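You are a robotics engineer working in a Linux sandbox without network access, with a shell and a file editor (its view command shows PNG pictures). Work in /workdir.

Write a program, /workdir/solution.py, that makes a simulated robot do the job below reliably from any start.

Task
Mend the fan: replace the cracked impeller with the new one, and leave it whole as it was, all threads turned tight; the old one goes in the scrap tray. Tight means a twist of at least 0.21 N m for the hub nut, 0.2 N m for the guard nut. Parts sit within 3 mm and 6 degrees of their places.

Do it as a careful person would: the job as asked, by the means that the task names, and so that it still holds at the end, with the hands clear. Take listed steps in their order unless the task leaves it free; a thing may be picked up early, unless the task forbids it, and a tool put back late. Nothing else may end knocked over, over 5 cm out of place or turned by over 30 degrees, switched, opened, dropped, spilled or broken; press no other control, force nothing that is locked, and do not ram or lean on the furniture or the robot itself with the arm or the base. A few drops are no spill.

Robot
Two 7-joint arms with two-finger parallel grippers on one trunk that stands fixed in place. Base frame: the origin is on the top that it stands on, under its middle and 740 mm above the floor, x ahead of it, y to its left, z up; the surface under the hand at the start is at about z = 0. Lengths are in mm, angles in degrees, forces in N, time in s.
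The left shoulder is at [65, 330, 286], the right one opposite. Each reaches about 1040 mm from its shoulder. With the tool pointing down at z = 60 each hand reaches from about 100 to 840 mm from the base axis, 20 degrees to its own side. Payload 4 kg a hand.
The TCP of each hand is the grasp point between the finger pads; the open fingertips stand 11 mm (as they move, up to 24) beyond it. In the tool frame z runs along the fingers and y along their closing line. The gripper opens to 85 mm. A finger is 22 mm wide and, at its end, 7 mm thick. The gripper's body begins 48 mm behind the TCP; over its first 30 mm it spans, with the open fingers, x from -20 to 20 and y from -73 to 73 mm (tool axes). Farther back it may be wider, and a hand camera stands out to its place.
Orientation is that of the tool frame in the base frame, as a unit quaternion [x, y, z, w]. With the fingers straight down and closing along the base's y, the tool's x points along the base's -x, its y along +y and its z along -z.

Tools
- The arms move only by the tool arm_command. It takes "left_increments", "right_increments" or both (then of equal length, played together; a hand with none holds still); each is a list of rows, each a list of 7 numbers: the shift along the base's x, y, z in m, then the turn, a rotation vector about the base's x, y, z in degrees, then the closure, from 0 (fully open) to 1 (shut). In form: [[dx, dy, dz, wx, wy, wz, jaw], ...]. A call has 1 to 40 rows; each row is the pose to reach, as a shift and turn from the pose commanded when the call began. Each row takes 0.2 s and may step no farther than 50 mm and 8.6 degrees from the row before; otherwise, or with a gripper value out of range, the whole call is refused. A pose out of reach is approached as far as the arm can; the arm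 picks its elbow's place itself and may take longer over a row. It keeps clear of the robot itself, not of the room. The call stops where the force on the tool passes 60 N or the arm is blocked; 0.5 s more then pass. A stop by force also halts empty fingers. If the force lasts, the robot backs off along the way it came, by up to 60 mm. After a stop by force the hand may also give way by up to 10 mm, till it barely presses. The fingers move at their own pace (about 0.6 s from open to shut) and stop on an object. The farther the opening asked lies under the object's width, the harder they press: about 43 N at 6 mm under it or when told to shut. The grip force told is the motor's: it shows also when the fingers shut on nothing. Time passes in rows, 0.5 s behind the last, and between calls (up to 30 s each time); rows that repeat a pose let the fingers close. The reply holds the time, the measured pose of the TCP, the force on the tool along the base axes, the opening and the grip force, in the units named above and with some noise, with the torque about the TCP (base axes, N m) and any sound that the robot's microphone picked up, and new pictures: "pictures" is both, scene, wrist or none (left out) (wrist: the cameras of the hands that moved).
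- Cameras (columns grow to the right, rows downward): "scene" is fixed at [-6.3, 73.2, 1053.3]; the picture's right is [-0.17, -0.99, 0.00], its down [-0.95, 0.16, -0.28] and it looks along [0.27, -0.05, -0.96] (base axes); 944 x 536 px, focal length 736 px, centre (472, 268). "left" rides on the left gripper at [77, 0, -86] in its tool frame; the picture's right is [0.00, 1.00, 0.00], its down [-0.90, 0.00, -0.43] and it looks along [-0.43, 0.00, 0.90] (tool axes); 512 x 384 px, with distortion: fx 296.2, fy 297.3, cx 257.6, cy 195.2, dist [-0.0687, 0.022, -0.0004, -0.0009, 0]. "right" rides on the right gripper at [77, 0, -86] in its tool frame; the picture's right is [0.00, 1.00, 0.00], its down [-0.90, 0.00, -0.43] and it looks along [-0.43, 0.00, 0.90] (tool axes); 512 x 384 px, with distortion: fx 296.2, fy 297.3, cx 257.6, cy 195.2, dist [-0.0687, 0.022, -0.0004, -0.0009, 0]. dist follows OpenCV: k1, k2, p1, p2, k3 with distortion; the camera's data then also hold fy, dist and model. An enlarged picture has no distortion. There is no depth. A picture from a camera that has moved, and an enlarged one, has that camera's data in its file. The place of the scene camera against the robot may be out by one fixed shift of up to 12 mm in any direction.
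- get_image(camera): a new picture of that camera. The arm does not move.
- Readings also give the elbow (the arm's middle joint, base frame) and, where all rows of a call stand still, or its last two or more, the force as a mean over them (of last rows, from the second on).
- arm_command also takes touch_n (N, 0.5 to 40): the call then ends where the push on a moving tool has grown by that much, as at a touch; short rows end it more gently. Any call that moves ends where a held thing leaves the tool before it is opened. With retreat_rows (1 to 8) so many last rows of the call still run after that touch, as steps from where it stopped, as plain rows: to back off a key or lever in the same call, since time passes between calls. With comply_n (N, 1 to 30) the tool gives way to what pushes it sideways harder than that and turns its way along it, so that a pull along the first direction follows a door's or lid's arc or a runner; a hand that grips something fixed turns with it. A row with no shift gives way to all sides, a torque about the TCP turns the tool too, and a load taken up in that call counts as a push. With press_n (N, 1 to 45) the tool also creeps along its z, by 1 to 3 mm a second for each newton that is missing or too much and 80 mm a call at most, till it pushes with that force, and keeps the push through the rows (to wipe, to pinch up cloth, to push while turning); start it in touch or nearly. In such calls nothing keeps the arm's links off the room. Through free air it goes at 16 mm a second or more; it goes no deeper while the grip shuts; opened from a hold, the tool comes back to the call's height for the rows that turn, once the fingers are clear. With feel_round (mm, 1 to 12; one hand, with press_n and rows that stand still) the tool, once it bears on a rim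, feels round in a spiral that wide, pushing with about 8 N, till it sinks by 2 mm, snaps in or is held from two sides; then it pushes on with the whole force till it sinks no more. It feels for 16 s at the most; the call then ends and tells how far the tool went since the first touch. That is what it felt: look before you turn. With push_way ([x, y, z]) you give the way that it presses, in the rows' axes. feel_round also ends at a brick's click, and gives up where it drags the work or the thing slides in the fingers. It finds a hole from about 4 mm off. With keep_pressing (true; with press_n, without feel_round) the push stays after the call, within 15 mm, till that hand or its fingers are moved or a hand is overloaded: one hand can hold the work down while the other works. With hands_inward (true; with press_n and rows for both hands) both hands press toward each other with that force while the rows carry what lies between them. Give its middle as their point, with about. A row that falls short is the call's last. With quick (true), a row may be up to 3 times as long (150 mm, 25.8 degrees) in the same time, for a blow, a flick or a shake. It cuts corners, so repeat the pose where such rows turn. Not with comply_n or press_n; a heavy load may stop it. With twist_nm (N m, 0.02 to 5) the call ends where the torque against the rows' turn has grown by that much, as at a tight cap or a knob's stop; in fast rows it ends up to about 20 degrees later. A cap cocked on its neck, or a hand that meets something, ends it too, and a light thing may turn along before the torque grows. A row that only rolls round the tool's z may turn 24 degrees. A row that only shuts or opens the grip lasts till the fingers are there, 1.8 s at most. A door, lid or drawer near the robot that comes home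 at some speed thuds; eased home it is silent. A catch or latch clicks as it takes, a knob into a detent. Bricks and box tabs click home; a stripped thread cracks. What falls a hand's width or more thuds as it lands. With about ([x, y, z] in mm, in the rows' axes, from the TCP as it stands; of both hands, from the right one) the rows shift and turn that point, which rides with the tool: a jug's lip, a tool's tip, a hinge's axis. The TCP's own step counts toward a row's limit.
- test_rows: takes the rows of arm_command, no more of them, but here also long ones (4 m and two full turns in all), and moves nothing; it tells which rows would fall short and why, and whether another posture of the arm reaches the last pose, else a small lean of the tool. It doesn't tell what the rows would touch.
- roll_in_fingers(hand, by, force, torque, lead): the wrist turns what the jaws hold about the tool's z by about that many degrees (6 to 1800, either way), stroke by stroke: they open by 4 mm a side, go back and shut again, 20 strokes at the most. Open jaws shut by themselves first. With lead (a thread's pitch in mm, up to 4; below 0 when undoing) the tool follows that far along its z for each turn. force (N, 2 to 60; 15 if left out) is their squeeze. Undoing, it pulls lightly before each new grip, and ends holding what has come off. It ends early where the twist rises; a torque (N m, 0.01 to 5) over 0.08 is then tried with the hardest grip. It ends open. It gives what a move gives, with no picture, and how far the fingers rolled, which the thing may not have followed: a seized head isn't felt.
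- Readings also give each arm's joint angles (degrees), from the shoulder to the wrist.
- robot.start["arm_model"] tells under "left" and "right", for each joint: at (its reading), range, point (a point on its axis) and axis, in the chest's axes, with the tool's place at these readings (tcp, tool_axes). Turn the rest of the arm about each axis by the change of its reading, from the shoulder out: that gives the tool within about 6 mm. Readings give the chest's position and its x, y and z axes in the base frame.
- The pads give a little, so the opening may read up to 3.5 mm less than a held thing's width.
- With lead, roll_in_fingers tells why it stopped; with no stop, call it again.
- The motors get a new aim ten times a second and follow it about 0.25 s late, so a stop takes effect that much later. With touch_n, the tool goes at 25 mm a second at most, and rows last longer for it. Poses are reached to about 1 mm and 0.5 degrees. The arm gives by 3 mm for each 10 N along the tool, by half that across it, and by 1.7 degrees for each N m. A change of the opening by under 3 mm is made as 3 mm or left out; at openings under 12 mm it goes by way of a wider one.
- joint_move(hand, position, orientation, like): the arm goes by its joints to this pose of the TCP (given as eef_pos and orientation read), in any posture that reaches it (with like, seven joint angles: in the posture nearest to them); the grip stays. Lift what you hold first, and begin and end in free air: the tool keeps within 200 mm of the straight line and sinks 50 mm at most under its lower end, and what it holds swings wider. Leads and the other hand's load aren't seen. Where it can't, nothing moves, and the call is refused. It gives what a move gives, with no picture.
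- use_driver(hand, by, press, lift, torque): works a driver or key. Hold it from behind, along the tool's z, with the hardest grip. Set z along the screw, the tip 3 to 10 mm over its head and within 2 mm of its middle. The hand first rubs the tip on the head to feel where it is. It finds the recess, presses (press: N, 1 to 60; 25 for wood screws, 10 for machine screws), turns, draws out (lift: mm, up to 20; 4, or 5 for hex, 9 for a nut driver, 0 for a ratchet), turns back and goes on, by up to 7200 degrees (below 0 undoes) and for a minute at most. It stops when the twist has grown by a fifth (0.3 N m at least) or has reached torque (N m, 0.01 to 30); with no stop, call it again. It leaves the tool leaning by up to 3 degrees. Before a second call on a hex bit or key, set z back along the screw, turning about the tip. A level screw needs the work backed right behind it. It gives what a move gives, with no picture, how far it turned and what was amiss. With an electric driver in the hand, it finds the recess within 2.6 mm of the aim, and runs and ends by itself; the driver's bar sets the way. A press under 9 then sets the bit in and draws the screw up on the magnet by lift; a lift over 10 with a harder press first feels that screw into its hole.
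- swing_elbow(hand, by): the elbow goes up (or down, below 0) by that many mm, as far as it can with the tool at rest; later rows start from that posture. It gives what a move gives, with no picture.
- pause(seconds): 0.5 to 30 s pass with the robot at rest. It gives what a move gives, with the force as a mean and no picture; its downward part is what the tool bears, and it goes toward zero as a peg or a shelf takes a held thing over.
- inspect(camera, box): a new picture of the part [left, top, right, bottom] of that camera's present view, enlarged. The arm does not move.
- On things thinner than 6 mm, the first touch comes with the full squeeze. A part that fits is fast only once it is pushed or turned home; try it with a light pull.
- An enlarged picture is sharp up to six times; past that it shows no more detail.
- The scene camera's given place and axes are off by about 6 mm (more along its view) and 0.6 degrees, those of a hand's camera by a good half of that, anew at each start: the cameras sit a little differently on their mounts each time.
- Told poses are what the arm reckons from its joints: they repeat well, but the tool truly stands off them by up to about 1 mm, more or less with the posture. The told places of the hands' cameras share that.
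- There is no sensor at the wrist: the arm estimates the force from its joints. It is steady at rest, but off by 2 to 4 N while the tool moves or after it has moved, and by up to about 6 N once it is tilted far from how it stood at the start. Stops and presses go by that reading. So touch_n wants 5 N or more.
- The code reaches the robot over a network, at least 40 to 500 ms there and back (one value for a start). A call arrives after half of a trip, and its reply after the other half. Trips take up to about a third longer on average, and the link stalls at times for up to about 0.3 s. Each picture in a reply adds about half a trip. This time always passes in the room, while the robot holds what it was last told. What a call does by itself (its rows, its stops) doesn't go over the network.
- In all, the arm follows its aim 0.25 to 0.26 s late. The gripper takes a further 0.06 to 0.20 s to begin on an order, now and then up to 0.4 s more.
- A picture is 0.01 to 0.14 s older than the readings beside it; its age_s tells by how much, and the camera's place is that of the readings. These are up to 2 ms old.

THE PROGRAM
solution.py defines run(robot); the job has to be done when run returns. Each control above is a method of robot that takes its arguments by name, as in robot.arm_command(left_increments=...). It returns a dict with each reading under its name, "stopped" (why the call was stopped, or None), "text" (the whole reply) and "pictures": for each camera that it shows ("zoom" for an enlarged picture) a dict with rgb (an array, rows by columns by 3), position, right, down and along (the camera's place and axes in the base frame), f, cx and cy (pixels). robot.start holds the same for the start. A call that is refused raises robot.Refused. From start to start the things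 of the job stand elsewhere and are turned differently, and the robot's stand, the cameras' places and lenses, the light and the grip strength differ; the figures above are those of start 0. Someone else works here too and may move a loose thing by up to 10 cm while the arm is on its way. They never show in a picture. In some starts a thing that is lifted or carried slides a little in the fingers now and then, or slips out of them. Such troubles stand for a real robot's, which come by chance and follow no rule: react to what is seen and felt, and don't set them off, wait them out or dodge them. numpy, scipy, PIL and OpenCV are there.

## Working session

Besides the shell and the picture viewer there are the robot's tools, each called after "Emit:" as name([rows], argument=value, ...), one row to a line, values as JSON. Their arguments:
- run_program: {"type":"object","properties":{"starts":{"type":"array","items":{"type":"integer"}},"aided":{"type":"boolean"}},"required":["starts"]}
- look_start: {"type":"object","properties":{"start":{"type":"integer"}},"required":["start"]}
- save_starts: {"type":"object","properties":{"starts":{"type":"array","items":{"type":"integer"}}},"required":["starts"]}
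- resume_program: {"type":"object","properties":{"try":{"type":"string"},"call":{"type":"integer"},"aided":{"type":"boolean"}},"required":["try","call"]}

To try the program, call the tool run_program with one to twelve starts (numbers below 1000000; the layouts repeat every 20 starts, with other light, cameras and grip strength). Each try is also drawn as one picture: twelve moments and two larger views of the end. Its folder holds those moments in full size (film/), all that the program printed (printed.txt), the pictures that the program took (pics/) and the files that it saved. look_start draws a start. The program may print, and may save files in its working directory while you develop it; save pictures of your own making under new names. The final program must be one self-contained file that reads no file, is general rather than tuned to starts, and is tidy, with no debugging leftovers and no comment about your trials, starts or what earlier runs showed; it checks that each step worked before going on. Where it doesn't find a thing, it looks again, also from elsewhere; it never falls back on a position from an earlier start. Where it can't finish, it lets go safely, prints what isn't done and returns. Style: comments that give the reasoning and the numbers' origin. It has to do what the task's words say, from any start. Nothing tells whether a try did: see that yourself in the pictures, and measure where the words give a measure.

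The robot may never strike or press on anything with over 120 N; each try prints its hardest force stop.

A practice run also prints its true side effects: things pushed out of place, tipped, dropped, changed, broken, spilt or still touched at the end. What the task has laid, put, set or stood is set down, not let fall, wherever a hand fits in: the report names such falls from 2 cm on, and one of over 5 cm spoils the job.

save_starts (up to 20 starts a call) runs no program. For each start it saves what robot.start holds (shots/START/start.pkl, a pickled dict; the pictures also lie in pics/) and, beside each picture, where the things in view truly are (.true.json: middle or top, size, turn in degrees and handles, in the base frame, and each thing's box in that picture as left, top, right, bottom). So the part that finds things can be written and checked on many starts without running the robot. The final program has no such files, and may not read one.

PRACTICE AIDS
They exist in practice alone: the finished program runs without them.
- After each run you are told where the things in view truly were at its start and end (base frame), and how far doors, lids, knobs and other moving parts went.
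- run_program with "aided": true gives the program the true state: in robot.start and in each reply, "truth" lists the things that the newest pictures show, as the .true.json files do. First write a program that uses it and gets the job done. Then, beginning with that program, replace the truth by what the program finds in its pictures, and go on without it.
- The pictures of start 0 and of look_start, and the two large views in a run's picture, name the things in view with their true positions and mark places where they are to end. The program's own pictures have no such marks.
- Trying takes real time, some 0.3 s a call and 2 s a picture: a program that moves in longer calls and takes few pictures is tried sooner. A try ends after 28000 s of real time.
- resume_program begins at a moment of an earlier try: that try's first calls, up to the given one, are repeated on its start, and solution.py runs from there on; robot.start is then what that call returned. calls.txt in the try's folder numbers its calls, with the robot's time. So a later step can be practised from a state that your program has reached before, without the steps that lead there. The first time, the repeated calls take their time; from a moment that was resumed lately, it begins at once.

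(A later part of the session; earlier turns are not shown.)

```bash
cd /workdir; cat src/50_job.py; cat dev/tail.py dev/x5.py dev/x6.py dev/build.sh dev/sum.sh dev/lg.sh
```

```text
# ---------------------------------------------------------------- the job

HIGH = 410      # a height of the TCP from which a move by the joints stays over all tall things
HOVER = 55      # from this far over a grip, the fingers hide nothing of the part
STROKE = 150    # the wrist turns a nut this far to each side of twist 0; the last joint ends at 175
STEP_LIMIT = 70     # the plain job takes 12 steps, and a mishap adds up to 6


class Job:
    def __init__(self, robot):
        self.robot = robot
        self.hands = [Hand(robot, side) for side in ("right", "left")]
        self.hand = self.bench = self.hold = self.old = self.new = None
        self.parts = []
        self.blades = 0.0       # the heading of the old impeller's blades in the fan

    # ---- survey

    def scene(self):
        return View(self.robot.get_image(camera="scene")["pictures"]["scene"])

    def park(self, hand):
        """High up beside the arm's own base, on its outer side."""
        hand.move(at(hand.aim, HIGH))
        place = at(hand.shoulder + 320 * direction(-70 * hand.mirror), HIGH + 30)
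        if not (hand.swing(place, 120 * hand.mirror, 0) or hand.glide([place], hand.twist, 0)):
            raise Stuck(f"the {hand.side} arm can't stand aside")

    def look_down(self, xy, toward=None, picture=True):
        """A picture straight down on a place, or as near to it as the arm gets, its top `toward` a heading."""
        hand = self.hand
        yaw = hand.yaw_for(xy, 0) if toward is None else toward + 180
        place = at(xy, HIGH) - at(attitude(yaw, CAMERA_TILT).apply(hand.camera_place), 0)
        twist = float(np.clip(hand.twist_for(place, yaw), -135, 135))
        outward = direction(heading(place - hand.shoulder))
        for _ in range(60):
            length, _, upper, _, bend = hand.posture(place, twist, CAMERA_TILT)
            if upper < -LEAN_BACK or apart(place, hand.shoulder) < WRIST_RANGE[0]:
                place = place + 10 * outward
            elif bend > WRIST_BEND and abs(twist) > 60:
                twist *= 0.95
            elif length > WRIST_RANGE[1]:
                place = place - 20 * outward
        if hand.aim[2] < HIGH - 10:
            hand.move(at(hand.aim, HIGH))
        if hand.opening < FULL_OPENING:
            hand.set_opening(FULL_OPENING)
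        if not hand.swing(place, twist, CAMERA_TILT):
            hand.glide([place], twist, CAMERA_TILT)
        return hand.look() if picture else None

    def find_fan(self):
        """The guard's first, rough fit: in the start's pictures, else from above, by each hand in turn."""
        middle = np.array([350.0, 0.0, GUARD_Z + GUARD.face])

        def views():
            for camera in ("scene", "right", "left"):
                yield View(self.robot.start["pictures"][camera])
            for self.hand in self.hands:
                for angle in (45, 0):
                    yield self.look_down(self.hand.shoulder + 380 * direction(angle * self.hand.mirror), 0)
                    yield self.scene()

        for view in views():
            for fit in find_guard(view, middle, 850):
                return fit
        raise Stuck("the fan isn't to be seen")

    def measure_studs(self, guard):
        """Find the studs to a fraction of a millimetre. The camera sits some mm off its told place; as
        the hand turns, that error turns with it while the nuts stay, so both come out of one fit."""
        hand, top = self.hand, GUARD_NUT_Z + GUARD_NUT.face
        nuts = np.array([at(guard.middle + side * STUD_RADIUS * direction(guard.turn), top) for side in (-1, 1)])
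        sightings = []

        def misfit(values):
            """In units of what is to be expected: 0.2 mm a sighting; 4 mm and 0.35 degrees for the mount."""
            errors = [values[:3] / 4, values[3:6] / 0.35]
            for picture, pixel, index in sightings:
                view, point = View(picture, values[:6]), at(values[6 + 2 * index:], top)
                errors.append((view.project(point) - pixel) * view.pixel_size(point) / 0.2)
            return np.concatenate(errors)

        def sight(index):
            view = hand.look_closely(nuts[index], 36)
            for fit in find_round(view, GUARD_NUT, nuts[index], 24)[:1]:
                nuts[index] = (nuts[index] + fit.middle) / 2
                sightings.append((view.picture, view.project(fit.middle), index))

        # From over the middle both nuts show at once, which tells how the camera is turned.
        hand.glide([at(guard.middle, HIGH)], wrap(hand.twist_for(guard.middle, guard.turn - 90), 180), 0)
        hand.move(at(guard.middle, 225))
        sight(0)
        sight(1)
        for index, twists in ((1, (-100, 0, 100)), (0, (100, 0, -100))):
            hand.glide([at(nuts[index], 180)], twists[0], 0)
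            for twist in twists:
                hand.roll(twist - hand.twist)
                sight(index)
        if min(sum(index == i for *_, index in sightings) for i in (0, 1)) < 2:
            raise Stuck("the guard's nuts aren't to be seen")
        values = least_squares(misfit, [0] * 6 + [*nuts[:, :2].flat], loss="soft_l1", f_scale=2).x
        hand.mount = values[:6]
        return [at(values[6:], GUARD_NUT_Z), at(values[8:], GUARD_NUT_Z)]

    def survey(self):
        """Find the fan, the tray, the new impeller and the bare bench between them."""
        guard = self.find_fan()
        ends = [at(guard.middle + side * STUD_RADIUS * direction(guard.turn), 130) for side in (-1, 1)]
        able = [hand for hand in self.hands if all(hand.reaches(p) for p in (*ends, at(guard.middle, 80)))]
        if not able:
            raise Stuck("neither arm reaches all of the fan")
        self.hand = able[0]
        self.park(next(hand for hand in self.hands if hand is not self.hand))
        guard = (find_guard(self.look_down(guard.middle), guard.middle, 60) or [guard])[0]
        bench = self.bench = Bench(self.measure_studs(guard), self.hand)

        # The tray and the new impeller lie to the fan's two sides. Each view shows 350 mm toward its top.
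        views = [self.look_down(bench.fan + [30, side, 0], toward) for side, toward in ((-300, -90), (90, -90), (180, 90))]
        for view in views:
            bench.note_bare(view)
        scenes = [self.scene(), View(self.robot.start["pictures"]["scene"])]

        def first_place(name, spot, full):
            """The hand's camera is the more exact one; failing that, half of the thing is enough."""
            for some, share in ((views, 0.8), (views + scenes, 0.45)):
                score, *place = max((spot(view, bench.fan, 550) for view in some), key=lambda item: item[0])
                if score > share * full:
                    return place
            raise Stuck(f"the {name} isn't to be seen")

        foot, = first_place("new impeller", spot_new_impeller, 0.6)     # the blades cover 60 % of their disc
        bench.tray, bench.tray_turn = first_place("scrap tray", spot_tray, 1.0)

        # From the top of the stack down.
        self.parts = bench.parts = [
            *[Part("guard nut", GUARD_NUT, stud, STUD_TIP) for stud in bench.studs],
            Part("guard", GUARD, at(bench.fan, GUARD_Z), STUD_TIP, bench.fan_turn),
            Part("hub nut", HUB_NUT, at(bench.fan, HUB_NUT_Z), SHAFT_TIP),
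            Part("collar", COLLAR, at(bench.fan, COLLAR_Z), SHAFT_TIP),
            Part("cracked impeller", OLD_IMPELLER, at(bench.fan, IMPELLER_Z), SHAFT_TIP),
            Part("new impeller", NEW_IMPELLER, at(bench.fan, IMPELLER_Z), SHAFT_TIP)]
        self.old, self.new = self.parts[-2:]
        self.new.foot, self.new.state = foot, State.LAID
        bench.close_survey()

    # ---- keeping track of things

    def close_view(self, part, within):
        hand, kind = self.hand, part.kind
        return hand.look() if kind is GUARD else hand.look_closely(part.face, kind.width / 2 + within + 4)

    def sight(self, part, within, view=None):
        """Look for an upright part close to where it should be, and note its place. Returns whether it is there."""
        view, kind = view or self.close_view(part, within), part.kind
        for fit in find(view, kind, part.face, within)[:1]:
            face = fit.middle
            # Its size tells its distance, but only to 1 %. The camera looks aslant, so a part that
            # truly is at another height also appears shifted.
            if abs(fit.scale - 1) > 0.012 and apart(face, part.face) > 1:
                face = view.origin + (face - view.origin) / fit.scale
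            part.foot = face - kind.face * UP
            if kind is GUARD:
                part.turn += wrap(fit.turn - part.turn, 180)
            return True
        return False

    def likely_places(self, part, near):
        """The three places that look most like the part from above, within 400 mm of where it last was."""
        hand, kind = self.hand, part.kind
        top = self.look_down(near)
        views = [top] if kind is GUARD else hand.look_in_tiles()
        # It may lie on the bench, on the impeller or on top of the fan.
        guesses = [(score - apart(place, part.foot) / 2500, place) for view, z in product(views, (12, 62, 108))
                   for score, place in guess_places(view, kind, z) if score > 0.5 and apart(place, part.foot) < 400]
        # The other guard nut is like this one, and the plug is like one that lies on its side.
        passed = [other.middle for other in self.parts if other.kind is kind and other is not part]
        passed += [self.bench.plug] if kind is GUARD_NUT else []
        places = []
        for _, place in sorted(guesses, key=lambda guess: -guess[0]):
            if all(apart(top.at_height(place, other[2]), other) > 15 for other in passed + places):
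                places.append(place)
        return top, places[:3]

    def locate(self, part, top, place):
        """Look at a likely place from above and from four sides: (score, foot, axis)."""
        hand, kind = self.hand, part.kind
        outward = heading(place - hand.shoulder)
        views = []
        for shift in [np.zeros(3)] + [140 * direction(outward + angle) for angle in (0, 90, 180, 270)]:
            self.look_down(place + shift, picture=False)
            views.append(hand.look_closely(place, kind.radius + 45))
        return fit_pose(top, views, kind, place)

    def search(self, part):
        """Find a part that isn't where it was, however it lies."""
        bench, kind = self.bench, part.kind
        covered = kind in (HUB_NUT, COLLAR) and State.FITTED in (self.old.state, self.new.state)
        # A part in full view scores 0.9, the guard with its thin wires 0.75, and clutter two thirds of that.
        full = 0.75 if kind is GUARD else 0.9
        shifts = [(0, 0), bench.fan[:2] - part.foot[:2]] + [(-200, 0), (0, -200), (200, 0), (0, 200)] * (not covered)
        best = (0, None, None)
        for shift in shifts:
            top, places = self.likely_places(part, at(part.foot[:2] + shift, 0))
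            for place in places:
                best = max(best, self.locate(part, top, place), key=lambda fit: fit[0])
                if best[0] > 0.92 * full:
                    break
            if best[0] > 0.85 * full:
                break
        score, foot, axis = best
        if score < (0.85 if covered else 0.72) * full:
            if not covered:
                raise Stuck(f"the {part.name} isn't to be found")
            part.state = State.BURIED
            return
        middle = foot + kind.height / 2 * axis
        # Which end is the top shows only from close by; till then, take the likelier one.
        axis = -axis if axis @ (UP if abs(axis[2]) > 0.5 else part.axis) < 0 else axis
        # A small part's outline hardly changes with the first 14 degrees of lean.
        part.axis = UP if axis[2] > np.cos(np.radians(14 if kind.small else 5)) else axis
        part.foot, part.state = middle - kind.height / 2 * part.axis, State.FOUND
        if part.upright and part.foot[2] < 3.5 and bench.gap(part.foot, part) > kind.span + 3:
            part.foot[2], part.state = 0, State.LAID
        elif covered and apart(middle, bench.fan) < SHROUD_RADII[0] and middle[2] < IMPELLER_Z + 8:
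            part.state = State.BURIED

    def find_tray(self):
        bench = self.bench
        for shift in ((0, 0), (-120, 0), (0, 150), (120, 0)):
            score, middle, turn = spot_tray(self.look_down(at(bench.tray[:2] + shift, 0)), bench.tray, 200)
            if score > 0.5:
                bench.tray, bench.tray_turn = middle, turn
                return
        raise Stuck("the scrap tray isn't to be found")

    # ---- moving about

    def travel(self, place, yaw, tilt):
        """Up, across and down to a pose, 20 mm over all that is known and round all that isn't."""
        hand, bench, hold = self.hand, self.bench, self.hold
        twist = hand.twist_for(place, yaw)
        tilts = [hand.tilt, min(hand.tilt, 30), min(tilt, 30), tilt]      # tilted farther, the wrist would sweep wide
        part, span, hang = None, 0, tip_reach(0) + 4
        if hold:
            part, span = hold.part, hold.part.kind.span
            lean = min(np.abs(np.array(tilts) - hold.grip.end_tilt).max(), 90)
            hang = max(hang, np.linalg.norm(hold.foot) + span * np.sin(np.radians(lean)))
        elif hand.aim[2] > HIGH - 10 and hand.posture(at(place, HIGH), twist, tilts[2])[0] < WRIST_RANGE[1]:
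            # Up there the upper arm stands nearly upright, and rows would leave the elbow behind.
            hand.swing(at(place, HIGH), twist, tilts[2])
            tilts[:2] = hand.tilt, hand.tilt
        radius = max(span + 10, HAND_RADIUS)
        way = bench.route(hand.aim, place, radius + 10 + 1.5 * np.abs(tilts[1:3]).max())
        level = max(max(bench.highest_along(way, radius, part), TRAY_RIM) + 20 + hang, place[2])
        nearest = apart(way, hand.shoulder).min()
        if nearest < WRIST_RANGE[0]:        # close to its base the arm has room to fold only higher up
            level = max(level, hand.shoulder[2] - HAND_LENGTH + np.sqrt(WRIST_RANGE[0] ** 2 - nearest ** 2))

        if hand.aim[2] < level - 1:
            hand.move(at(hand.aim, level))
            if hand.position[2] < level - 15:
                raise Mishap
        if tilts[1] < tilts[0]:
            hand.glide([hand.aim], hand.twist, tilts[1])
        over = at(place, level)
        hand.glide([at(way[len(way) // 2], (hand.aim[2] + level) / 2), over], twist, tilts[2])
        if tilts[2] < tilts[3]:
            hand.glide([over], twist, tilt)
        # Rows let the elbow drift sideways, and may run the wrist into the end of a joint.
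        if not hand.is_at(over, twist, tilt) or (not hold and abs(hand.read("joint angles")[2]) > 20 + abs(twist) / 4):
            hand.move(hand.aim + 30 * UP)
            hand.swing(over + 30 * UP, twist, tilt)
            if not hand.is_at(over + 30 * UP, twist, tilt):
                raise Mishap
        if hand.aim[2] > place[2] and not hand.move(place):
< truncated lines 278-353 >
...] - 10) - place[2]

    def lay_aside(self):
        bench, hold, part = self.bench, self.hold, self.hold.part
        # No loose thing is under 10 mm high. A fallen part is held less exactly, and tilted fingertips may touch first.
        slack = 15 if part.state is State.FOUND else 7
        for _ in range(4):
            options = ((spot, hold.best_yaw(bench, spot)) for spot in bench.free_spots(part, hold.carry()))
            spot, yaw = next((option for option in options if option[1] is not None), (None, None))
            if spot is None:
                break
            early = self.bring_down(spot, yaw)
            if early < slack:
                return self.let_go(State.LAID if hold.hand_pose(spot, yaw)[1][2] > 0.5 else State.ASTRAY, spot)
            # Something lies there, or the part has slid in the fingers: then it bears as early elsewhere.
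            bench.taken.append((spot, 15))
            slack = early + 3
        raise Stuck(f"there is no room on the bench for the {part.name}")

    def slip_on(self, yaw):
        """Slide the held part down its pin, or pins, till it bears. Returns whether it went on."""
        hand, hold, part = self.hand, self.hold, self.hold.part
        over, turn = at(part.seat, part.tip + 4), yaw + hold.turn
        self.travel(hold.hand_pose(over + 10 * UP, yaw)[0], yaw, hold.grip.end_tilt)
        if not self.check_hold():
            return False
        hand.roll(wrap(turn - hold.turn - hand.yaw))
        # The countersink takes up an error of about 1 mm. Beyond that, try places round about.
        for radius, angle in [(0, 0), *product((1.3, 2.6), range(0, 360, 60))]:
            if radius and not angle:
                self.check_hold()
            above = hold.hand_pose(over + radius * direction(angle), hand.yaw)[0]
            hand.settle(above)
            hand.lower(hold.hand_pose(part.seat, hand.yaw)[0][2] - 6)
            if hold.carry()[2] < part.tip - 3:
                return True
            hand.move(above)
        return False

    # ---- threads

    def stroke(self, way, pull):
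        """Turn the held nut to the end of the wrist's stroke, undoing for `way` 1, with the aim rising
        `pull` mm more than the thread. Returns how much of that the hand followed: under 0.6 mm while
        the nut runs on its thread, and over 1.5 mm if it is off or the pads slide on it."""
        hand, nut = self.hand, self.hold.part
        angle = way * STROKE - hand.twist
        lead, start = PITCH * angle / 360, hand.position[2]
        hand.roll(angle, lead + pull, self.hold.foot)
        nut.foot[2] = max(nut.foot[2] + lead, nut.seat[2])
        return hand.position[2] - start - lead

    def regrip(self, twist):
        hand, nut = self.hand, self.hold.part
        place, _ = grip_place(nut, attitude(0, 0))
        if hand.held_width:
            hand.set_opening(nut.kind.width + 10)
        hand.roll(twist - hand.twist, place[2] - hand.aim[2])
        hand.settle(place)
        self.hold.note()
        if not hand.shut_on(nut.kind.width):
            raise Mishap

    def comes_off(self):
        """A light pull: 2.5 mm of aim make 8 N."""
        start = self.hand.position[2]
        self.hand.move(at(self.hand.aim, max(start, self.hand.aim[2]) + 2.5))
        return self.hand.position[2] - start > 1.1

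    def unscrew(self):
        for _ in range(14):     # the threads are 8 strokes long
            if self.stroke(1, 2.5) > 1.2 and self.comes_off():
                return
            self.regrip(-STROKE)
        raise Stuck(f"the {self.hold.part.name} doesn't come off")

    def is_tight(self):
        """Turn the nut on in short strokes that end where the twist passes the task's. The reading
        scatters by 0.1 N m, so that is added, and it has to happen three times. Each stroke meets the
        knurls at another angle, as they add to the twist or take from it."""
        hand, stops = self.hand, 0
        for twist in range(0, 40, 5):
            self.regrip(twist)
            stops += not hand.roll(-40, twist_nm=self.hold.part.kind.tight + 0.1)
            if stops == 3:
                return True
        return False

    def screw_on(self):
        """Start the held nut on its thread and run it down till the pads slide on it, which at the full
        grip takes about twice the twist that the task asks. Returns whether it took the thread."""
        hand, nut = self.hand, self.hold.part
        for _ in range(4):
            self.stroke(-1, -1.5)
            nut.foot, start = at(nut.seat, self.hold.carry()[2]), hand.position[2]
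            if not self.comes_off():
                break
            hand.roll(STROKE - hand.twist, about=self.hold.foot)
            hand.lower(start - 3)
        else:
            return False
        for _ in range(14):
            self.regrip(STROKE)
            down = nut.foot[2] <= nut.seat[2]
            if (self.stroke(-1, 2.5) > 1.0 or down) and self.is_tight():
                return True
        print(f"The {nut.name} isn't tight: its twist stays under {nut.kind.tight} N m.")
        return True

    # ---- the steps

    def take_off(self, part):
        if self.grip(part):
            self.lay_aside()

    def scrap(self):
        bench, old = self.bench, self.old
        self.find_tray()
        fitted = old.state is State.FITTED
        if not self.grip(old, bench.tray + 45 * UP):
            return
        if fitted:
            self.blades = old.turn
        yaw = self.hold.best_yaw(bench, bench.tray)
        # If the tray was moved meanwhile, the blades come down on its rim.
        if yaw is None or self.bring_down(bench.tray, yaw) > 10:
            return self.lay_aside()
        self.let_go(State.SCRAPPED, bench.tray)
        seen = self.sight(old, 15)
        self.find_tray()
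        # The tray is 20 mm wider than the blades to each side, and its place is known to 8 mm.
        if not seen or outside_box(old.foot, bench.tray, bench.tray_turn, 28, 28) > 0:
            old.state = State.ASTRAY

    def put_on(self, part):
        if not self.grip(part):
            return
        hold, kind, yaws = self.hold, part.kind, None
        if kind is GUARD:
            yaws = self.bench.fan_turn - hold.turn + np.array([0, 180])
        elif part is self.new:      # the blades stand as the old ones did
            yaws = self.blades - hold.turn + np.arange(0, 360, BLADE_PITCH)
        yaw = None if kind.tight and hold.grip.end_tilt else hold.best_yaw(self.bench, part.seat, yaws)
        # A part that could only be taken awkwardly is taken again from a better place.
        if yaw is None or not self.slip_on(yaw) or (kind.tight and not self.screw_on()):
            return self.lay_aside()
        self.let_go(State.FITTED, part.seat)
        part.foot = part.seat.copy()
        if not self.sight(part, 8) or np.linalg.norm(part.foot - part.seat) > 3:
            part.state = State.ASTRAY

    def step(self):
        """Do what is due next. Returns whether anything was."""
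        astray, found, buried, fitted, laid = ([part for part in self.parts if part.state is state] for state in (
            State.ASTRAY, State.FOUND, State.BURIED, State.FITTED, State.LAID))
        # The stack comes down to get at the old impeller, or at what has fallen under the new one.
        in_the_way = [part for part in fitted if part is not self.old] if buried or self.old in fitted else []
        if astray:
            self.search(astray[0])
        elif found or in_the_way:
            self.take_off((found + in_the_way)[0])
        elif self.old.state is not State.SCRAPPED:
            self.scrap()
        elif buried:
            self.search(buried[0])
        elif laid:
            self.put_on(laid[-1])
        else:
            return False
        return True

    def mend(self):
        self.survey()
        for _ in range(STEP_LIMIT):
            try:
                if not self.step():
                    return
            except Mishap:
                self.let_be()
        raise Stuck("too much went wrong")

    def stand_clear(self):
        if self.hand:
            self.let_be()
            self.hand.move(at(self.hand.aim, max(self.hand.aim[2], 300)))


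def run(robot):
    job = Job(robot)
    try:
        job.mend()
        job.stand_clear()
    except (Stuck, robot.Refused) as reason:
        job.stand_clear()
        print(f"The fan isn't mended: {reason}.")
        for part in job.parts:
            print(f"The {part.name} is {part.state.value}.")


# ======== DEV LOGGING ========
import builtins as _b, pickle as _pk, traceback as _tb, time as _time
def LOG(*a):
    with open('log.txt','a') as f: _b.print(*a,file=f)
np.set_printoptions(precision=2,suppress=True,linewidth=200)
class _R:
    def __init__(s,r): s._r=r; s.start=r.start; s.Refused=r.Refused; s.n=0; s.side='right'
    def __getattr__(s,name):
        fn=getattr(s._r,name)
        def call(**kw):
            try: l=fn(**kw)
            except s.Refused as e:
                LOG('REFUSED',name,e); raise
            s.n+=1
            if name in('get_image','inspect'):
                for k,p in l['pictures'].items():
                    p['id']=s.n
                    d=dict(p); d['rgb']=cv2.imencode('.png',np.asarray(p['rgb'],np.uint8))[1]; _pk.dump(d,open(f'v{s.n:04d}.pkl','wb'))
                LOG(f'#{s.n} {name} {kw}')
                for t in l.get('truth',[]):
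                    if any(w in t['name'] for w in('nut','collar','impeller','guard','tray')):
                        k=(t['name'],tuple(t['centre']),t['yaw'],t['tilt'])
                        if k not in _seen: _seen.add(k); LOG('   TRUE',*k)
                return l
            side=kw.get('hand') or ('left' if 'left_increments' in kw else 'right'); g=lambda k:l[side+'_'+k]
            e=(Rot.from_quat(g('orientation'))*Rot.from_quat([0,1,0,0]).inv()).as_euler('xyz',degrees=True)
            extra=[x for x in l['text'].split('\n') if not x.startswith(('left','right','chest','clock','stopped'))]
            f=lambda v:' '.join(str(x) for x in v)
            who='/'.join(x.name for x in _tb.extract_stack()[-7:-1] if x.name not in('play','follow','w','run','_run','<lambda>'))
            LOG(f"#{s.n} {who} t{l['clock']} p[{f(g('eef_pos'))}] e[{f(np.round(e,2))}] F[{f(g('ft_force'))}] Tz {g('ft_torque')[2]} w{g('width')} g{g('finger_force')} q[{f(int(x) for x in g('joint angles'))}]",('STOP '+l['stopped'][:200]) if l['stopped'] else '',('EXTRA '+str(extra)) if extra else '')
            return l
        return call
_seen=set()
def _short(x):
    if isinstance(x,View): return f"v{x.picture.get('id')}"
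    if isinstance(x,Part): return f'{x.name}<{x.state.name} {x.foot.round(1)}{"" if x.upright else x.axis}>'
    if isinstance(x,Kind): return f'K{x.height}'
    if isinstance(x,Fit): return f'Fit({x.middle} t{x.turn:.2f} s{x.scale:.3f} sh{x.share:.2f})'
    if isinstance(x,(list,tuple)): return '['+', '.join(_short(y) for y in x)+']'
    if isinstance(x,float): return f'{x:.2f}'
    if type(x).__name__ in('Job','Hand','Bench','Hold'): return ''
    if isinstance(x,np.ndarray) and x.ndim==2: return str(x[len(x)//2])
    return str(x)[:160]
def _trace(owner,name,enter=False):
    get=(lambda:owner[name]) if isinstance(owner,dict) else (lambda:getattr(owner,name))
    try: fn=get()
    except (KeyError,AttributeError): return
    def w(*a,**k):
        if enter: LOG('>>',name,_short(a))
        try: r=fn(*a,**k)
        except Exception as e:
            LOG('  !!',name,type(e).__name__,e); raise
        if not enter or r is not None: LOG('  ==',name,_short(a),'->',_short(r))
        return r
    if isinstance(owner,dict): owner[name]=w
    else: setattr(owner,name,w)
for _n in('find_round','find_guard','blade_turn','spot_tray','spot_new_impeller','fit_pose','shows_underside','choose_grip'): _trace(globals(),_n)
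_trace(Bench,'route')
for _n in list(vars(Job)):
    if callable(vars(Job)[_n]) and not _n.startswith('__') and not isinstance(vars(Job)[_n],staticmethod) and _n not in('close_view','step','regrip'): _trace(Job,_n,True)
_run=run
def run(robot):
    try: _run(_R(robot))
    except Exception: LOG(_tb.format_exc()); raise

# audit: how far does each nut still turn on, and how soon does it come loose
def _yaw(job):
    nut=job.hold.part
    return min([t for t in job.robot.get_image(camera='right')['truth'] if t['name']==nut.name],key=lambda t:apart(t['centre'],nut.foot))['yaw']
def _audit(job):
    hand=job.hand; job.regrip(100); a=_yaw(job); job.stroke(-1,0); b=_yaw(job); job.regrip(0); out=[]
    for d in [3]*4: hand.roll(d); out.append(f"{_yaw(job):.0f}")
    job.stroke(-1,0)
    LOG('AUDIT',job.hold.part.name,a,b,'undo',*out,'back',_yaw(job),'grip',hand.read('finger_force'))
_mend,_so=Job.mend,Job.screw_on
def so(s):
    r=_so(s)
    if r and s.hold.part.kind is HUB_NUT: _audit(s)
    return r
def mend(job):
    _mend(job); job.unscrew=lambda:None
    for nut in job.parts[:2]:
        job.grip(nut); _audit(job); job.let_go(State.FITTED)
Job.mend,Job.screw_on=mend,so

# practice only: let the held part fall now and then, to exercise the recovery
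_play=Hand.play; _inj={'n':0,'rng':None}
def play(s,shifts,turns,**o):
    if _inj['rng'] is None: _inj['rng']=np.random.default_rng(int(s.robot.start['pictures']['scene']['rgb'].sum()))
    rng=_inj['rng']; names=[f.name for f in _tb.extract_stack()]
    if s.held_width and 'travel' in names and 'glide' in names and len(shifts)>3 and _inj['n']<3 and rng.random()<0.27:
        _inj['n']+=1; k=int(rng.integers(2,len(shifts)+1)); jaw=1-(s.held_width+10)/85
        rows=[[float(v) for v in(*(a/1000),*b,1.0 if i<k-2 else jaw)] for i,(a,b) in enumerate(zip(shifts[:k],turns[:k]))]
        LOG('DROP',k,len(shifts)); s.robot.arm_command(right_increments=rows)
        s.reply=s.robot.arm_command(right_increments=[[0,0,0,0,0,0,1.0]]); s.take_readings_as_aim()
        s.went_through(); raise Mishap
    return _play(s,shifts,turns,**o)
Hand.play=play
#!/bin/bash
cd /workdir; cat src/*.py dev/tail.py "$@" > solution.py; python3 -m py_compile solution.py; date
#!/bin/bash
# sum.sh RUNPREFIX : the steps of each try
for f in /workdir/runs/$1*/log.txt; do echo "== $f"; grep -E "^>> (take_off|put_on|scrap|search)|!! (take_off|put_on|scrap|search)|== is_tight|== (slip_on|screw_on|grip).*False|REFUSED|^DROP|leant|Error|AUDIT" $f | sed -E 's/\[, /[/; s/  == is_tight \[\] -> //; s/^#([0-9]+).*EXTRA \[.([^'"'"']*).*/#\1 \2/; s/>> (take_off|put_on) \[([a-z ]+)<(FITTED|LAID).*/\1:\2/; s/take_off:/-/; s/put_on:/+/; s/  == (slip_on|screw_on|grip).*/\1=NO/; s/  !! [a-z_]+ /!/; s/([0-9]{2})\.[0-9]?/\1/g; s/ +/ /g' | cut -c1-90 | tr '\n' '|'; echo; done
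#!/bin/bash
# lg.sh run from to : compact log between call numbers
awk -v a=$2 -v b=$3 '/^#/{n=substr($1,2)+0} n>=a&&n<=b' /workdir/runs/$1/log.txt | sed -E 's#^(\#[0-9]+) ([a-z_<>]+/)*([a-z_]+/[a-z_]+) #\1 \3 #; s/ +/ /g; s/EXTRA \[.(hardest|stops so).*//' | cut -c1-${4:-200}
```

```bash
cd /workdir; sed -n 274,356p src/50_job.py; cat tmp/truth.txt | head -30
```

```text
            hand.swing(over + 30 * UP, twist, tilt)
            if not hand.is_at(over + 30 * UP, twist, tilt):
                raise Mishap
        if hand.aim[2] > place[2] and not hand.move(place):
            raise Mishap

    # ---- gripping and setting down

    def grip(self, part, goal=None):
        """Look, go down round the part, shut the fingers, and undo it if it is on its thread.
        Returns whether it is held; if not, its state tells what was found instead."""
        hand, kind = self.hand, part.kind
        grip, expected = choose_grip(part, hand, self.bench, goal), part.foot
        part.missed.append(grip.yaw)
        if part.state is State.FOUND:       # it may lie in a tight place, so feel the way from higher up
            self.travel(grip.place + 120 * UP, grip.yaw, grip.tilt)
            hand.set_opening(grip.width + PLAY)
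            hand.lower(grip.place[2] + HOVER)
        else:
            self.travel(grip.place + HOVER * UP, grip.yaw, grip.tilt)
            hand.set_opening(grip.width + PLAY)

        view = self.close_view(part, 15)
        if kind.small and part.state is not State.FITTED and shows_underside(view, part):
            part.foot, part.axis, part.state, part.missed = part.face, -part.axis, State.FOUND, []
            return False
        seen = part.upright and self.sight(part, 15, view)
        if not seen and part.state is State.LAID and len(part.missed) < 3:
            part.state = State.ASTRAY
            return False
        if seen and part in (self.old, self.new):
            part.turn = blade_turn(hand.look(), part.foot)

        place = grip.place + part.foot - expected
        hand.settle(at(place, hand.aim[2] if part.state is State.FOUND else place[2] + 25))
        # What is seen of a fallen part's height may be 3 mm out.
        if hand.lower(place[2]) < place[2] + 4:
            if part.on_pin:
                hand.settle(place)
            if hand.shut_on(grip.width):
                self.hold, part.missed = Hold(part, hand, grip), []
                if kind.tight and part.on_pin:
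                    self.unscrew()
                return True
            hand.set_opening(grip.width + PLAY)
        if part.state is not State.FITTED:
            part.state = State.ASTRAY
        return False

    def check_hold(self):
        """A part may slide in the fingers, so see how it sits now. Returns whether it shows, upright."""
        self.hold.carry()
        seen = self.hold.part.upright and self.sight(self.hold.part, 10)
        if seen:
            self.hold.note()
        return seen

    def let_go(self, state, spot=None):
        """Open the fingers from a part that rests on a spot, and rise."""
        hand, hold, part = self.hand, self.hold, self.hold.part
        hold.carry()
        if spot is not None and part.upright:
            part.foot[2] = spot[2]
        part.state, self.hold = state, None
        hand.set_opening(hold.grip.width + PLAY)
        hand.move(hand.aim + HOVER * UP)

    def let_be(self):
        """After a mishap: lower what is still held till it bears, and leave it to be looked for."""
        if self.hold:
            with suppress(Mishap):
                if self.hand.held_width:
                    self.hand.lower(0)
            self.let_go(State.ASTRAY)

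    def bring_down(self, spot, yaw):
        """Lower the held part onto a spot till it bears. Returns how far over the spot that is."""
        place, _ = self.hold.hand_pose(spot, yaw)
        self.travel(place + (TRAY_RIM + 12) * UP, yaw, self.hold.grip.end_tilt)
        return self.hand.lower(place[2] - 10) - place[2]

    def lay_aside(self):
        bench, hold, part = self.bench, self.hold, self.hold.part
== 0 [354.1, 293.1, 381.1] [368.5, -74.5, 390.6] [  -6.3   73.2 1053.3] 736.3 [0.1, 0.1, 285.8] [65.4, 330.0, 0.0] 296.2
   new impeller [210, -241, 14] [144, 148, 28] 176 [0.0, 28.0]
   clamp collar [325, 80, 67] [28, 28, 10] -90 [62.0, 72.0]
   fan guard [325, 80, 111] [229, 174, 22] -90 [100.0, 122.0]
   hub nut [325, 80, 79] [28, 28, 15] -90 [72.0, 87.0]
   guard nut [325, 180, 113] [26, 26, 16] -90 [105.0, 121.0]
   guard nut [325, -20, 113] [26, 26, 16] -90 [105.0, 121.0]
   cracked impeller [325, 78, 48] [144, 148, 28] -90 [34.0, 62.0]
   freezer fan leaflet [583, 31, 133] [420, 193, 265] -90 [0.0, 265.0]
   scrap tray [275, 341, 14] [190, 190, 28] -101 [0.0, 28.0]
   round punch [414, 533, 21] [38, 38, 38] -90 [2.0, 40.0]
   round mould [330, 518, 10] [44, 44, 20] -78 [0.0, 20.0]
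   square punch [476, 533, 21] [36, 36, 38] -90 [2.0, 40.0]
   square mould [249, 518, 10] [42, 42, 20] -78 [0.0, 20.0]
== 1 [429.3, 163.8, 325.4] [348.5, -141.4, 380.1] [-103.7  428.3  888.8] 684.3 [0.2, 0.1, 285.8] [59.0, 335.3, 0.0] 296.2
   new impeller [262, -351, 14] [144, 148, 28] -45 [0.0, 28.0]
   clamp collar [325, -20, 67] [28, 28, 10] -90 [62.0, 72.0]
   fan guard [325, -20, 111] [229, 174, 22] -90 [100.0, 122.0]
   hub nut [325, -20, 79] [28, 28, 15] -90 [72.0, 87.0]
   guard nut [325, 80, 113] [26, 26, 16] -90 [105.0, 121.0]
   guard nut [325, -120, 113] [26, 26, 16] -90 [105.0, 121.0]
   cracked impeller [325, -22, 48] [144, 148, 28] -90 [34.0, 62.0]
   freezer fan leaflet [573, 2, 133] [420, 193, 265] -85 [0.0, 265.0]
   scrap tray [260, 261, 14] [190, 190, 28] -96 [0.0, 28.0]
   round punch [414, 433, 21] [38, 38, 38] -90 [2.0, 40.0]
   square punch [476, 433, 21] [36, 36, 38] -90 [2.0, 40.0]
   round mould [330, 418, 10] [44, 44, 20] -78 [0.0, 20.0]
   square punch [414, 495, 21] [36, 36, 38] -90 [2.0, 40.0]
   round punch [476, 495, 21] [38, 38, 38] -90 [2.0, 40.0]
== 2 [421.3, 185.2, 357.1] [474.6, -264.9, 352.4] [-55.2 449.1 876.8] 630.1 [0.0, 0.1, 286.0] [59.1, 335.3, 0.0] 296.2
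```

```bash
cd /workdir; ls runs | tail -30; dev/sum.sh 016_start16; dev/lg.sh 016_start16 385 420 260
```

```text
012_start2
012_start3
012_start5
012_start6
012_start7
013_start0
013_start11
013_start15
013_start17
013_start18
013_start2
013_start3
013_start9
014_start20
014_start3
014_start8
014_start9
015_start0
016_start1
016_start10
016_start12
016_start13
016_start14
016_start16
016_start19
016_start20
016_start4
016_start5
016_start6
016_start7
== /workdir/runs/016_start16/log.txt
-guard nut|-guard nut|-guard|DROP 10 14|!Mishap |>> search [guard<ASTRAY [ 432 -427 138]>]|>> take_off [guard<FOUND [ 415 -393 8.6][ 0.07 -0.11 0.99]>]|-hub nut|-collar|>> scrap []|+new impeller|+collar|DROP 8 15|!Mishap |>> search [collar<ASTRAY [352 19 142 ]>]|+collar|grip=NO|>> take_off [collar<FOUND [381 44 10 ][-0. -0. -1.]>]|#411 the right upper arm leant on something, up to 207 N|!Mishap |#412 the right upper arm leant on something, up to 209 N|#413 the right upper arm leant on something, up to 224 N|#414 the right upper arm leant on something, up to 122 N|>> search [collar<ASTRAY [ 343 -424 54][ 0.74 0.68 -0. ]>]|+collar|+hub nut|True|AUDIT hub nut -154 -154 undo -154 -154 -152 -149 back -154 grip 38|+guard|+guard nut|True|+guard nut|DROP 2 5|!Mishap |>> search [guard nut<ASTRAY [ 371 -293 142 ]>]|+guard nut|True|AUDIT guard nut 163 159 undo 159 159 162 165 back 156 grip 38|AUDIT guard nut -175 -175 undo -175 -175 -175 -175 back -175 grip 38|
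#385 inspect {'camera': 'right', 'box': [212, 160, 302, 228]}
>> look_down [, [472.3 150.22 12. ]]
#386 look_down/swing t834.9 p[449.2 124.8 410.0] e[-0.24 25.27 -130.76] F[-0.1 -0.8 0.8] Tz -0.08 w84.8 g0.0 q[44 21 -8 66 3 66 -2] 
#387 inspect {'camera': 'right', 'box': [213, 241, 303, 309]}
>> look_down [, [274.88 135.22 12. ]]
#388 look_down/swing t837.6 p[259.1 104.2 410.0] e[0.02 25.46 -115.13] F[2.4 -1.1 -0.9] Tz 0.19 w84.8 g0.1 q[62 4 -2 88 0 61 0] 
#389 inspect {'camera': 'right', 'box': [291, 182, 381, 250]}
>> look_down [, [289.87 -62.2 12. ]]
#390 look_down/swing t840.2 p[306.0 -42.2 410.0] e[-0.27 25.43 -130.61] F[0.9 -0.1 -0.2] Tz 0.09 w84.8 g0.1 q[74 -10 20 101 6 62 -5] 
#391 inspect {'camera': 'right', 'box': [213, 113, 304, 182]}
>> look_down [, [487.29 -47.21 12. ]]
#392 look_down/swing t843.8 p[458.4 -65.3 410.0] e[0.11 25.29 -146.63] F[-0.5 -1.3 0.4] Tz -0.05 w84.8 g0.1 q[34 4 1 88 0 61 0] 
#393 inspect {'camera': 'right', 'box': [133, 182, 224, 250]}
 == fit_pose [v374, [v385, v387, v389, v391, v393], K10, [381.09 44.01 12. ]] -> [1.00, [381.04 44.83 -0.75], [ 0.01 -0.07 1. ]]
 == locate [, collar<ASTRAY [352.2 19.8 142. ]>, v374, [381.09 44.01 12. ]] -> [1.00, [381.04 44.83 -0.75], [ 0.01 -0.07 1. ]]
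>> put_on [, collar<LAID [381.1 44.5 0. ]>]
>> grip [, collar<LAID [381.1 44.5 0. ]>]
 == choose_grip [collar<LAID [381.1 44.5 0. ]>, , , None] -> [[381.09 44.48 25.26], -130.62, 0.00, 27.50, 0.00]
>> travel [, [381.09 44.48 80.26], -130.62, 0.00]
#394 travel/swing t848.1 p[381.2 44.8 410.1] e[0.26 0.01 -130.97] F[2.2 -1.1 -1.4] Tz -0.12 w84.8 g0.2 q[48 26 -1 53 0 100 0] 
 == route [, [381.09 44.48 410. ], [381.09 44.48 80.26], 120.00] -> [381.09 44.48]
#395 travel/glide t850.4 p[380.8 44.0 166.6] e[0.21 -0.1 -130.35] F[0.9 -0.9 0.5] Tz 0.06 w84.8 g0.1 q[48 32 -1 89 1 58 0] 
#396 travel/move t852.2 p[380.6 44.4 79.7] e[0.21 -0.1 -130.35] F[1.9 -0.9 -0.2] Tz 0.09 w84.8 g0.1 q[48 39 -1 94 1 45 -1] 
#397 grip/set_opening t854.1 p[380.7 44.5 80.0] e[0.26 0.01 -130.35] F[1.9 -0.9 -0.2] Tz 0.09 w41.6 g0.1 q[48 39 -1 94 1 45 -1] 
#398 inspect {'camera': 'right', 'box': [181, 145, 330, 257]}
 == shows_underside [v398, collar<LAID [381.1 44.5 0. ]>] -> True
 == grip [, collar<FOUND [381.1 44.5 10. ][-0. -0. -1.]>] -> False
>> take_off [, collar<FOUND [381.1 44.5 10. ][-0. -0. -1.]>]
>> grip [, collar<FOUND [381.1 44.5 10. ][-0. -0. -1.]>]
 == choose_grip [collar<FOUND [381.1 44.5 10. ][-0. -0. -1.]>, , , None] -> [[382.23 50.52 27.64], -100.62, -30.00, 27.50, 60.00]
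>> travel [, [382.23 50.52 147.64], -100.62, -30.00]
 == route [, [381.09 44.48 80.26], [382.23 50.52 147.64], 165.00] -> [381.66 47.5 ]
#399 travel/move t856.5 p[380.9 44.3 167.4] e[0.15 0.06 -130.46] F[0.2 -1.2 -1.9] Tz -0.1 w41.9 g0.0 q[48 32 -2 89 1 58 -1] 
#400 travel/glide t858.6 p[382.7 50.1 167.0] e[-0.25 -29.81 -100.43] F[-0.4 -0.3 0.3] Tz -0.09 w41.6 g0.0 q[54 53 -4 54 13 99 20] 
#401 travel/move t859.7 p[382.3 50.8 148.2] e[-0.02 -29.79 -100.66] F[-0.2 0.2 0.9] Tz 0.01 w41.6 g0.0 q[54 54 -4 56 13 97 19] 
#402 grip/set_opening t860.7 p[382.1 50.6 147.9] e[-0.17 -29.72 -100.45] F[-0.2 -0.3 0.8] Tz 0.0 w41.6 g0.1 q[54 54 -4 56 13 97 19] 
#403 lower/move t865.0 p[382.0 50.4 82.1] e[-0.25 -29.81 -100.43] F[-0.6 -0.7 2.1] Tz 0.06 w41.6 g0.0 q[54 59 -4 59 14 89 18] 
#404 inspect {'camera': 'right', 'box': [177, 79, 337, 200]}
 == shows_underside [v404, collar<FOUND [381.1 44.5 10. ][-0. -0. -1.]>] -> False
#405 settle/move t866.7 p[382.1 50.2 82.6] e[0.3 -30.02 -100.83] F[-0.1 0.3 0.9] Tz -0.01 w41.6 g0.0 q[54 59 -4 59 14 89 17] 
#406 lower/move t870.4 p[382.3 50.0 28.0] e[0.3 -30.02 -100.83] F[1.4 0.1 0.9] Tz -0.03 w41.6 g0.0 q[54 63 -4 60 14 84 16] 
#407 shut_on/set_opening t872.3 p[382.2 50.1 28.3] e[0.3 -30.02 -100.83] F[1.2 0.2 1.1] Tz -0.02 w27.5 g38.6 q[54 63 -4 60 14 84 16] 
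 == grip [, collar<FOUND [381.1 44.5 10. ][-0. -0. -1.]>] -> True
>> lay_aside []
>> bring_down [, [ 345.07 -420.17 0. ], -137.52]
>> travel [, [ 327.88 -435.91 59.48], -137.52, 60.00]
 == route [, [382.23 50.52 27.64], [ 327.88 -435.91 59.48], 165.00] -> [ 355.05 -192.69]
#408 travel/move t874.4 p[382.1 50.7 172.4] e[0.22 -30.29 -100.74] F[1.0 0.0 -1.3] Tz -0.13 w27.5 g38.7 q[54 53 -4 53 14 100 20] 
#409 travel/glide t879.0 p[328.8 -435.1 172.5] e[0.13 29.91 -137.73] F[2.0 0.3 0.1] Tz 0.08 w27.5 g39.1 q[-58 11 -5 134 -41 46 128] 
#410 travel/glide t881.7 p[328.0 -434.8 172.7] e[-0.09 59.69 -137.75] F[1.4 -2.7 0.0] Tz 0.46 w27.5 g38.9 q[-79 33 -4 135 -55 63 167] 
#411 travel/move t884.6 p[328.9 -436.4 64.8] e[0.28 59.89 -137.49] F[3.3 -1.0 3.0] Tz 0.28 w27.5 g39.1 q[-95 58 -25 133 -54 36 174] STOP stopped in row 5 (right hand): the arm was blocked (upper arm on something outside); the commanded pose is now the measured
 !! travel Mishap 
 !! bring_down Mishap 
 !! lay_aside Mishap 
 !! take_off Mishap 
>> let_be []
#412 lower/move t887.1 p[330.1 -436.7 58.2] e[1.62 58.86 -135.38] F[2.2 -2.2 -0.7] Tz 0.45 w27.5 g38.6 q[-95 59 -27 133 -52 34 173] STOP stopped in row 4 (right hand): the arm was blocked (upper arm on something outside); the commanded pose is now the measured
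#413 lower/move t888.1 p[331.2 -436.1 58.7] e[1.66 58.69 -134.71] F[2.6 -2.7 -0.8] Tz 0.57 w27.5 g38.7 q[-95 59 -27 132 -51 33 172] EXTRA ['the right upper arm leant on something, up to 224 N', 'hardest press of base, trunk or arm so far: 224 N', 'stops so far
#414 lower/move t889.7 p[330.4 -436.8 60.5] e[1.51 58.66 -134.96] F[1.3 -2.2 0.9] Tz 0.32 w27.5 g38.3 q[-97 60 -29 133 -49 33 170] EXTRA ['the right upper arm leant on something, up to 122 N', 'hardest press of base, trunk or arm so far: 224 N', 'stops so far:
>> let_go [, State.ASTRAY]
#415 let_go/set_opening t891.0 p[330.6 -436.5 60.6] e[1.63 58.8 -134.84] F[1.3 -2.2 1.4] Tz 0.32 w41.6 g0.1 q[-97 60 -29 133 -49 33 170] 
#416 let_go/move t892.5 p[331.3 -436.0 115.5] e[1.69 58.62 -134.86] F[1.7 -1.0 -1.3] Tz 0.26 w41.6 g0.0 q[-102 52 -39 134 -41 35 154] 
>> search [, collar<ASTRAY [ 343.6 -424.3 54.3][ 0.74 0.68 -0. ]>]
>> likely_places [, collar<ASTRAY [ 343.6 -424.3 54.3][ 0.74 0.68 -0. ]>, [ 343.58 -424.3 0. ]]
>> look_down [, [ 343.58 -424.3 0. ]]
#417 look_down/move t896.5 p[331.4 -437.5 412.5] e[1.51 58.66 -134.96] F[0.8 -1.1 0.4] Tz 0.14 w41.6 g0.1 q[-120 4 -47 112 -47 95 124] 
#418 look_down/set_opening t898.0 p[331.4 -437.4 412.5] e[1.51 58.66 -134.96] F[0.7 -1.1 0.4] Tz 0.14 w85.1 g0.0 q[-120 4 -47 112 -47 95 124] 
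#419 look_down/swing t905.0 p[416.0 -447.2 409.8] e[-0.05 25.39 161.47] F[2.1 -0.2 0.7] Tz -0.12 w85.1 g0.1 q[-42 -10 -18 101 -6 62 6] 
#420 get_image {'camera': 'right'}
 TRUE clamp collar (328.0, -438.0, 5.0) 70.0 0
 == look_down [, [ 343.58 -424.3 0. ]] -> v420
```

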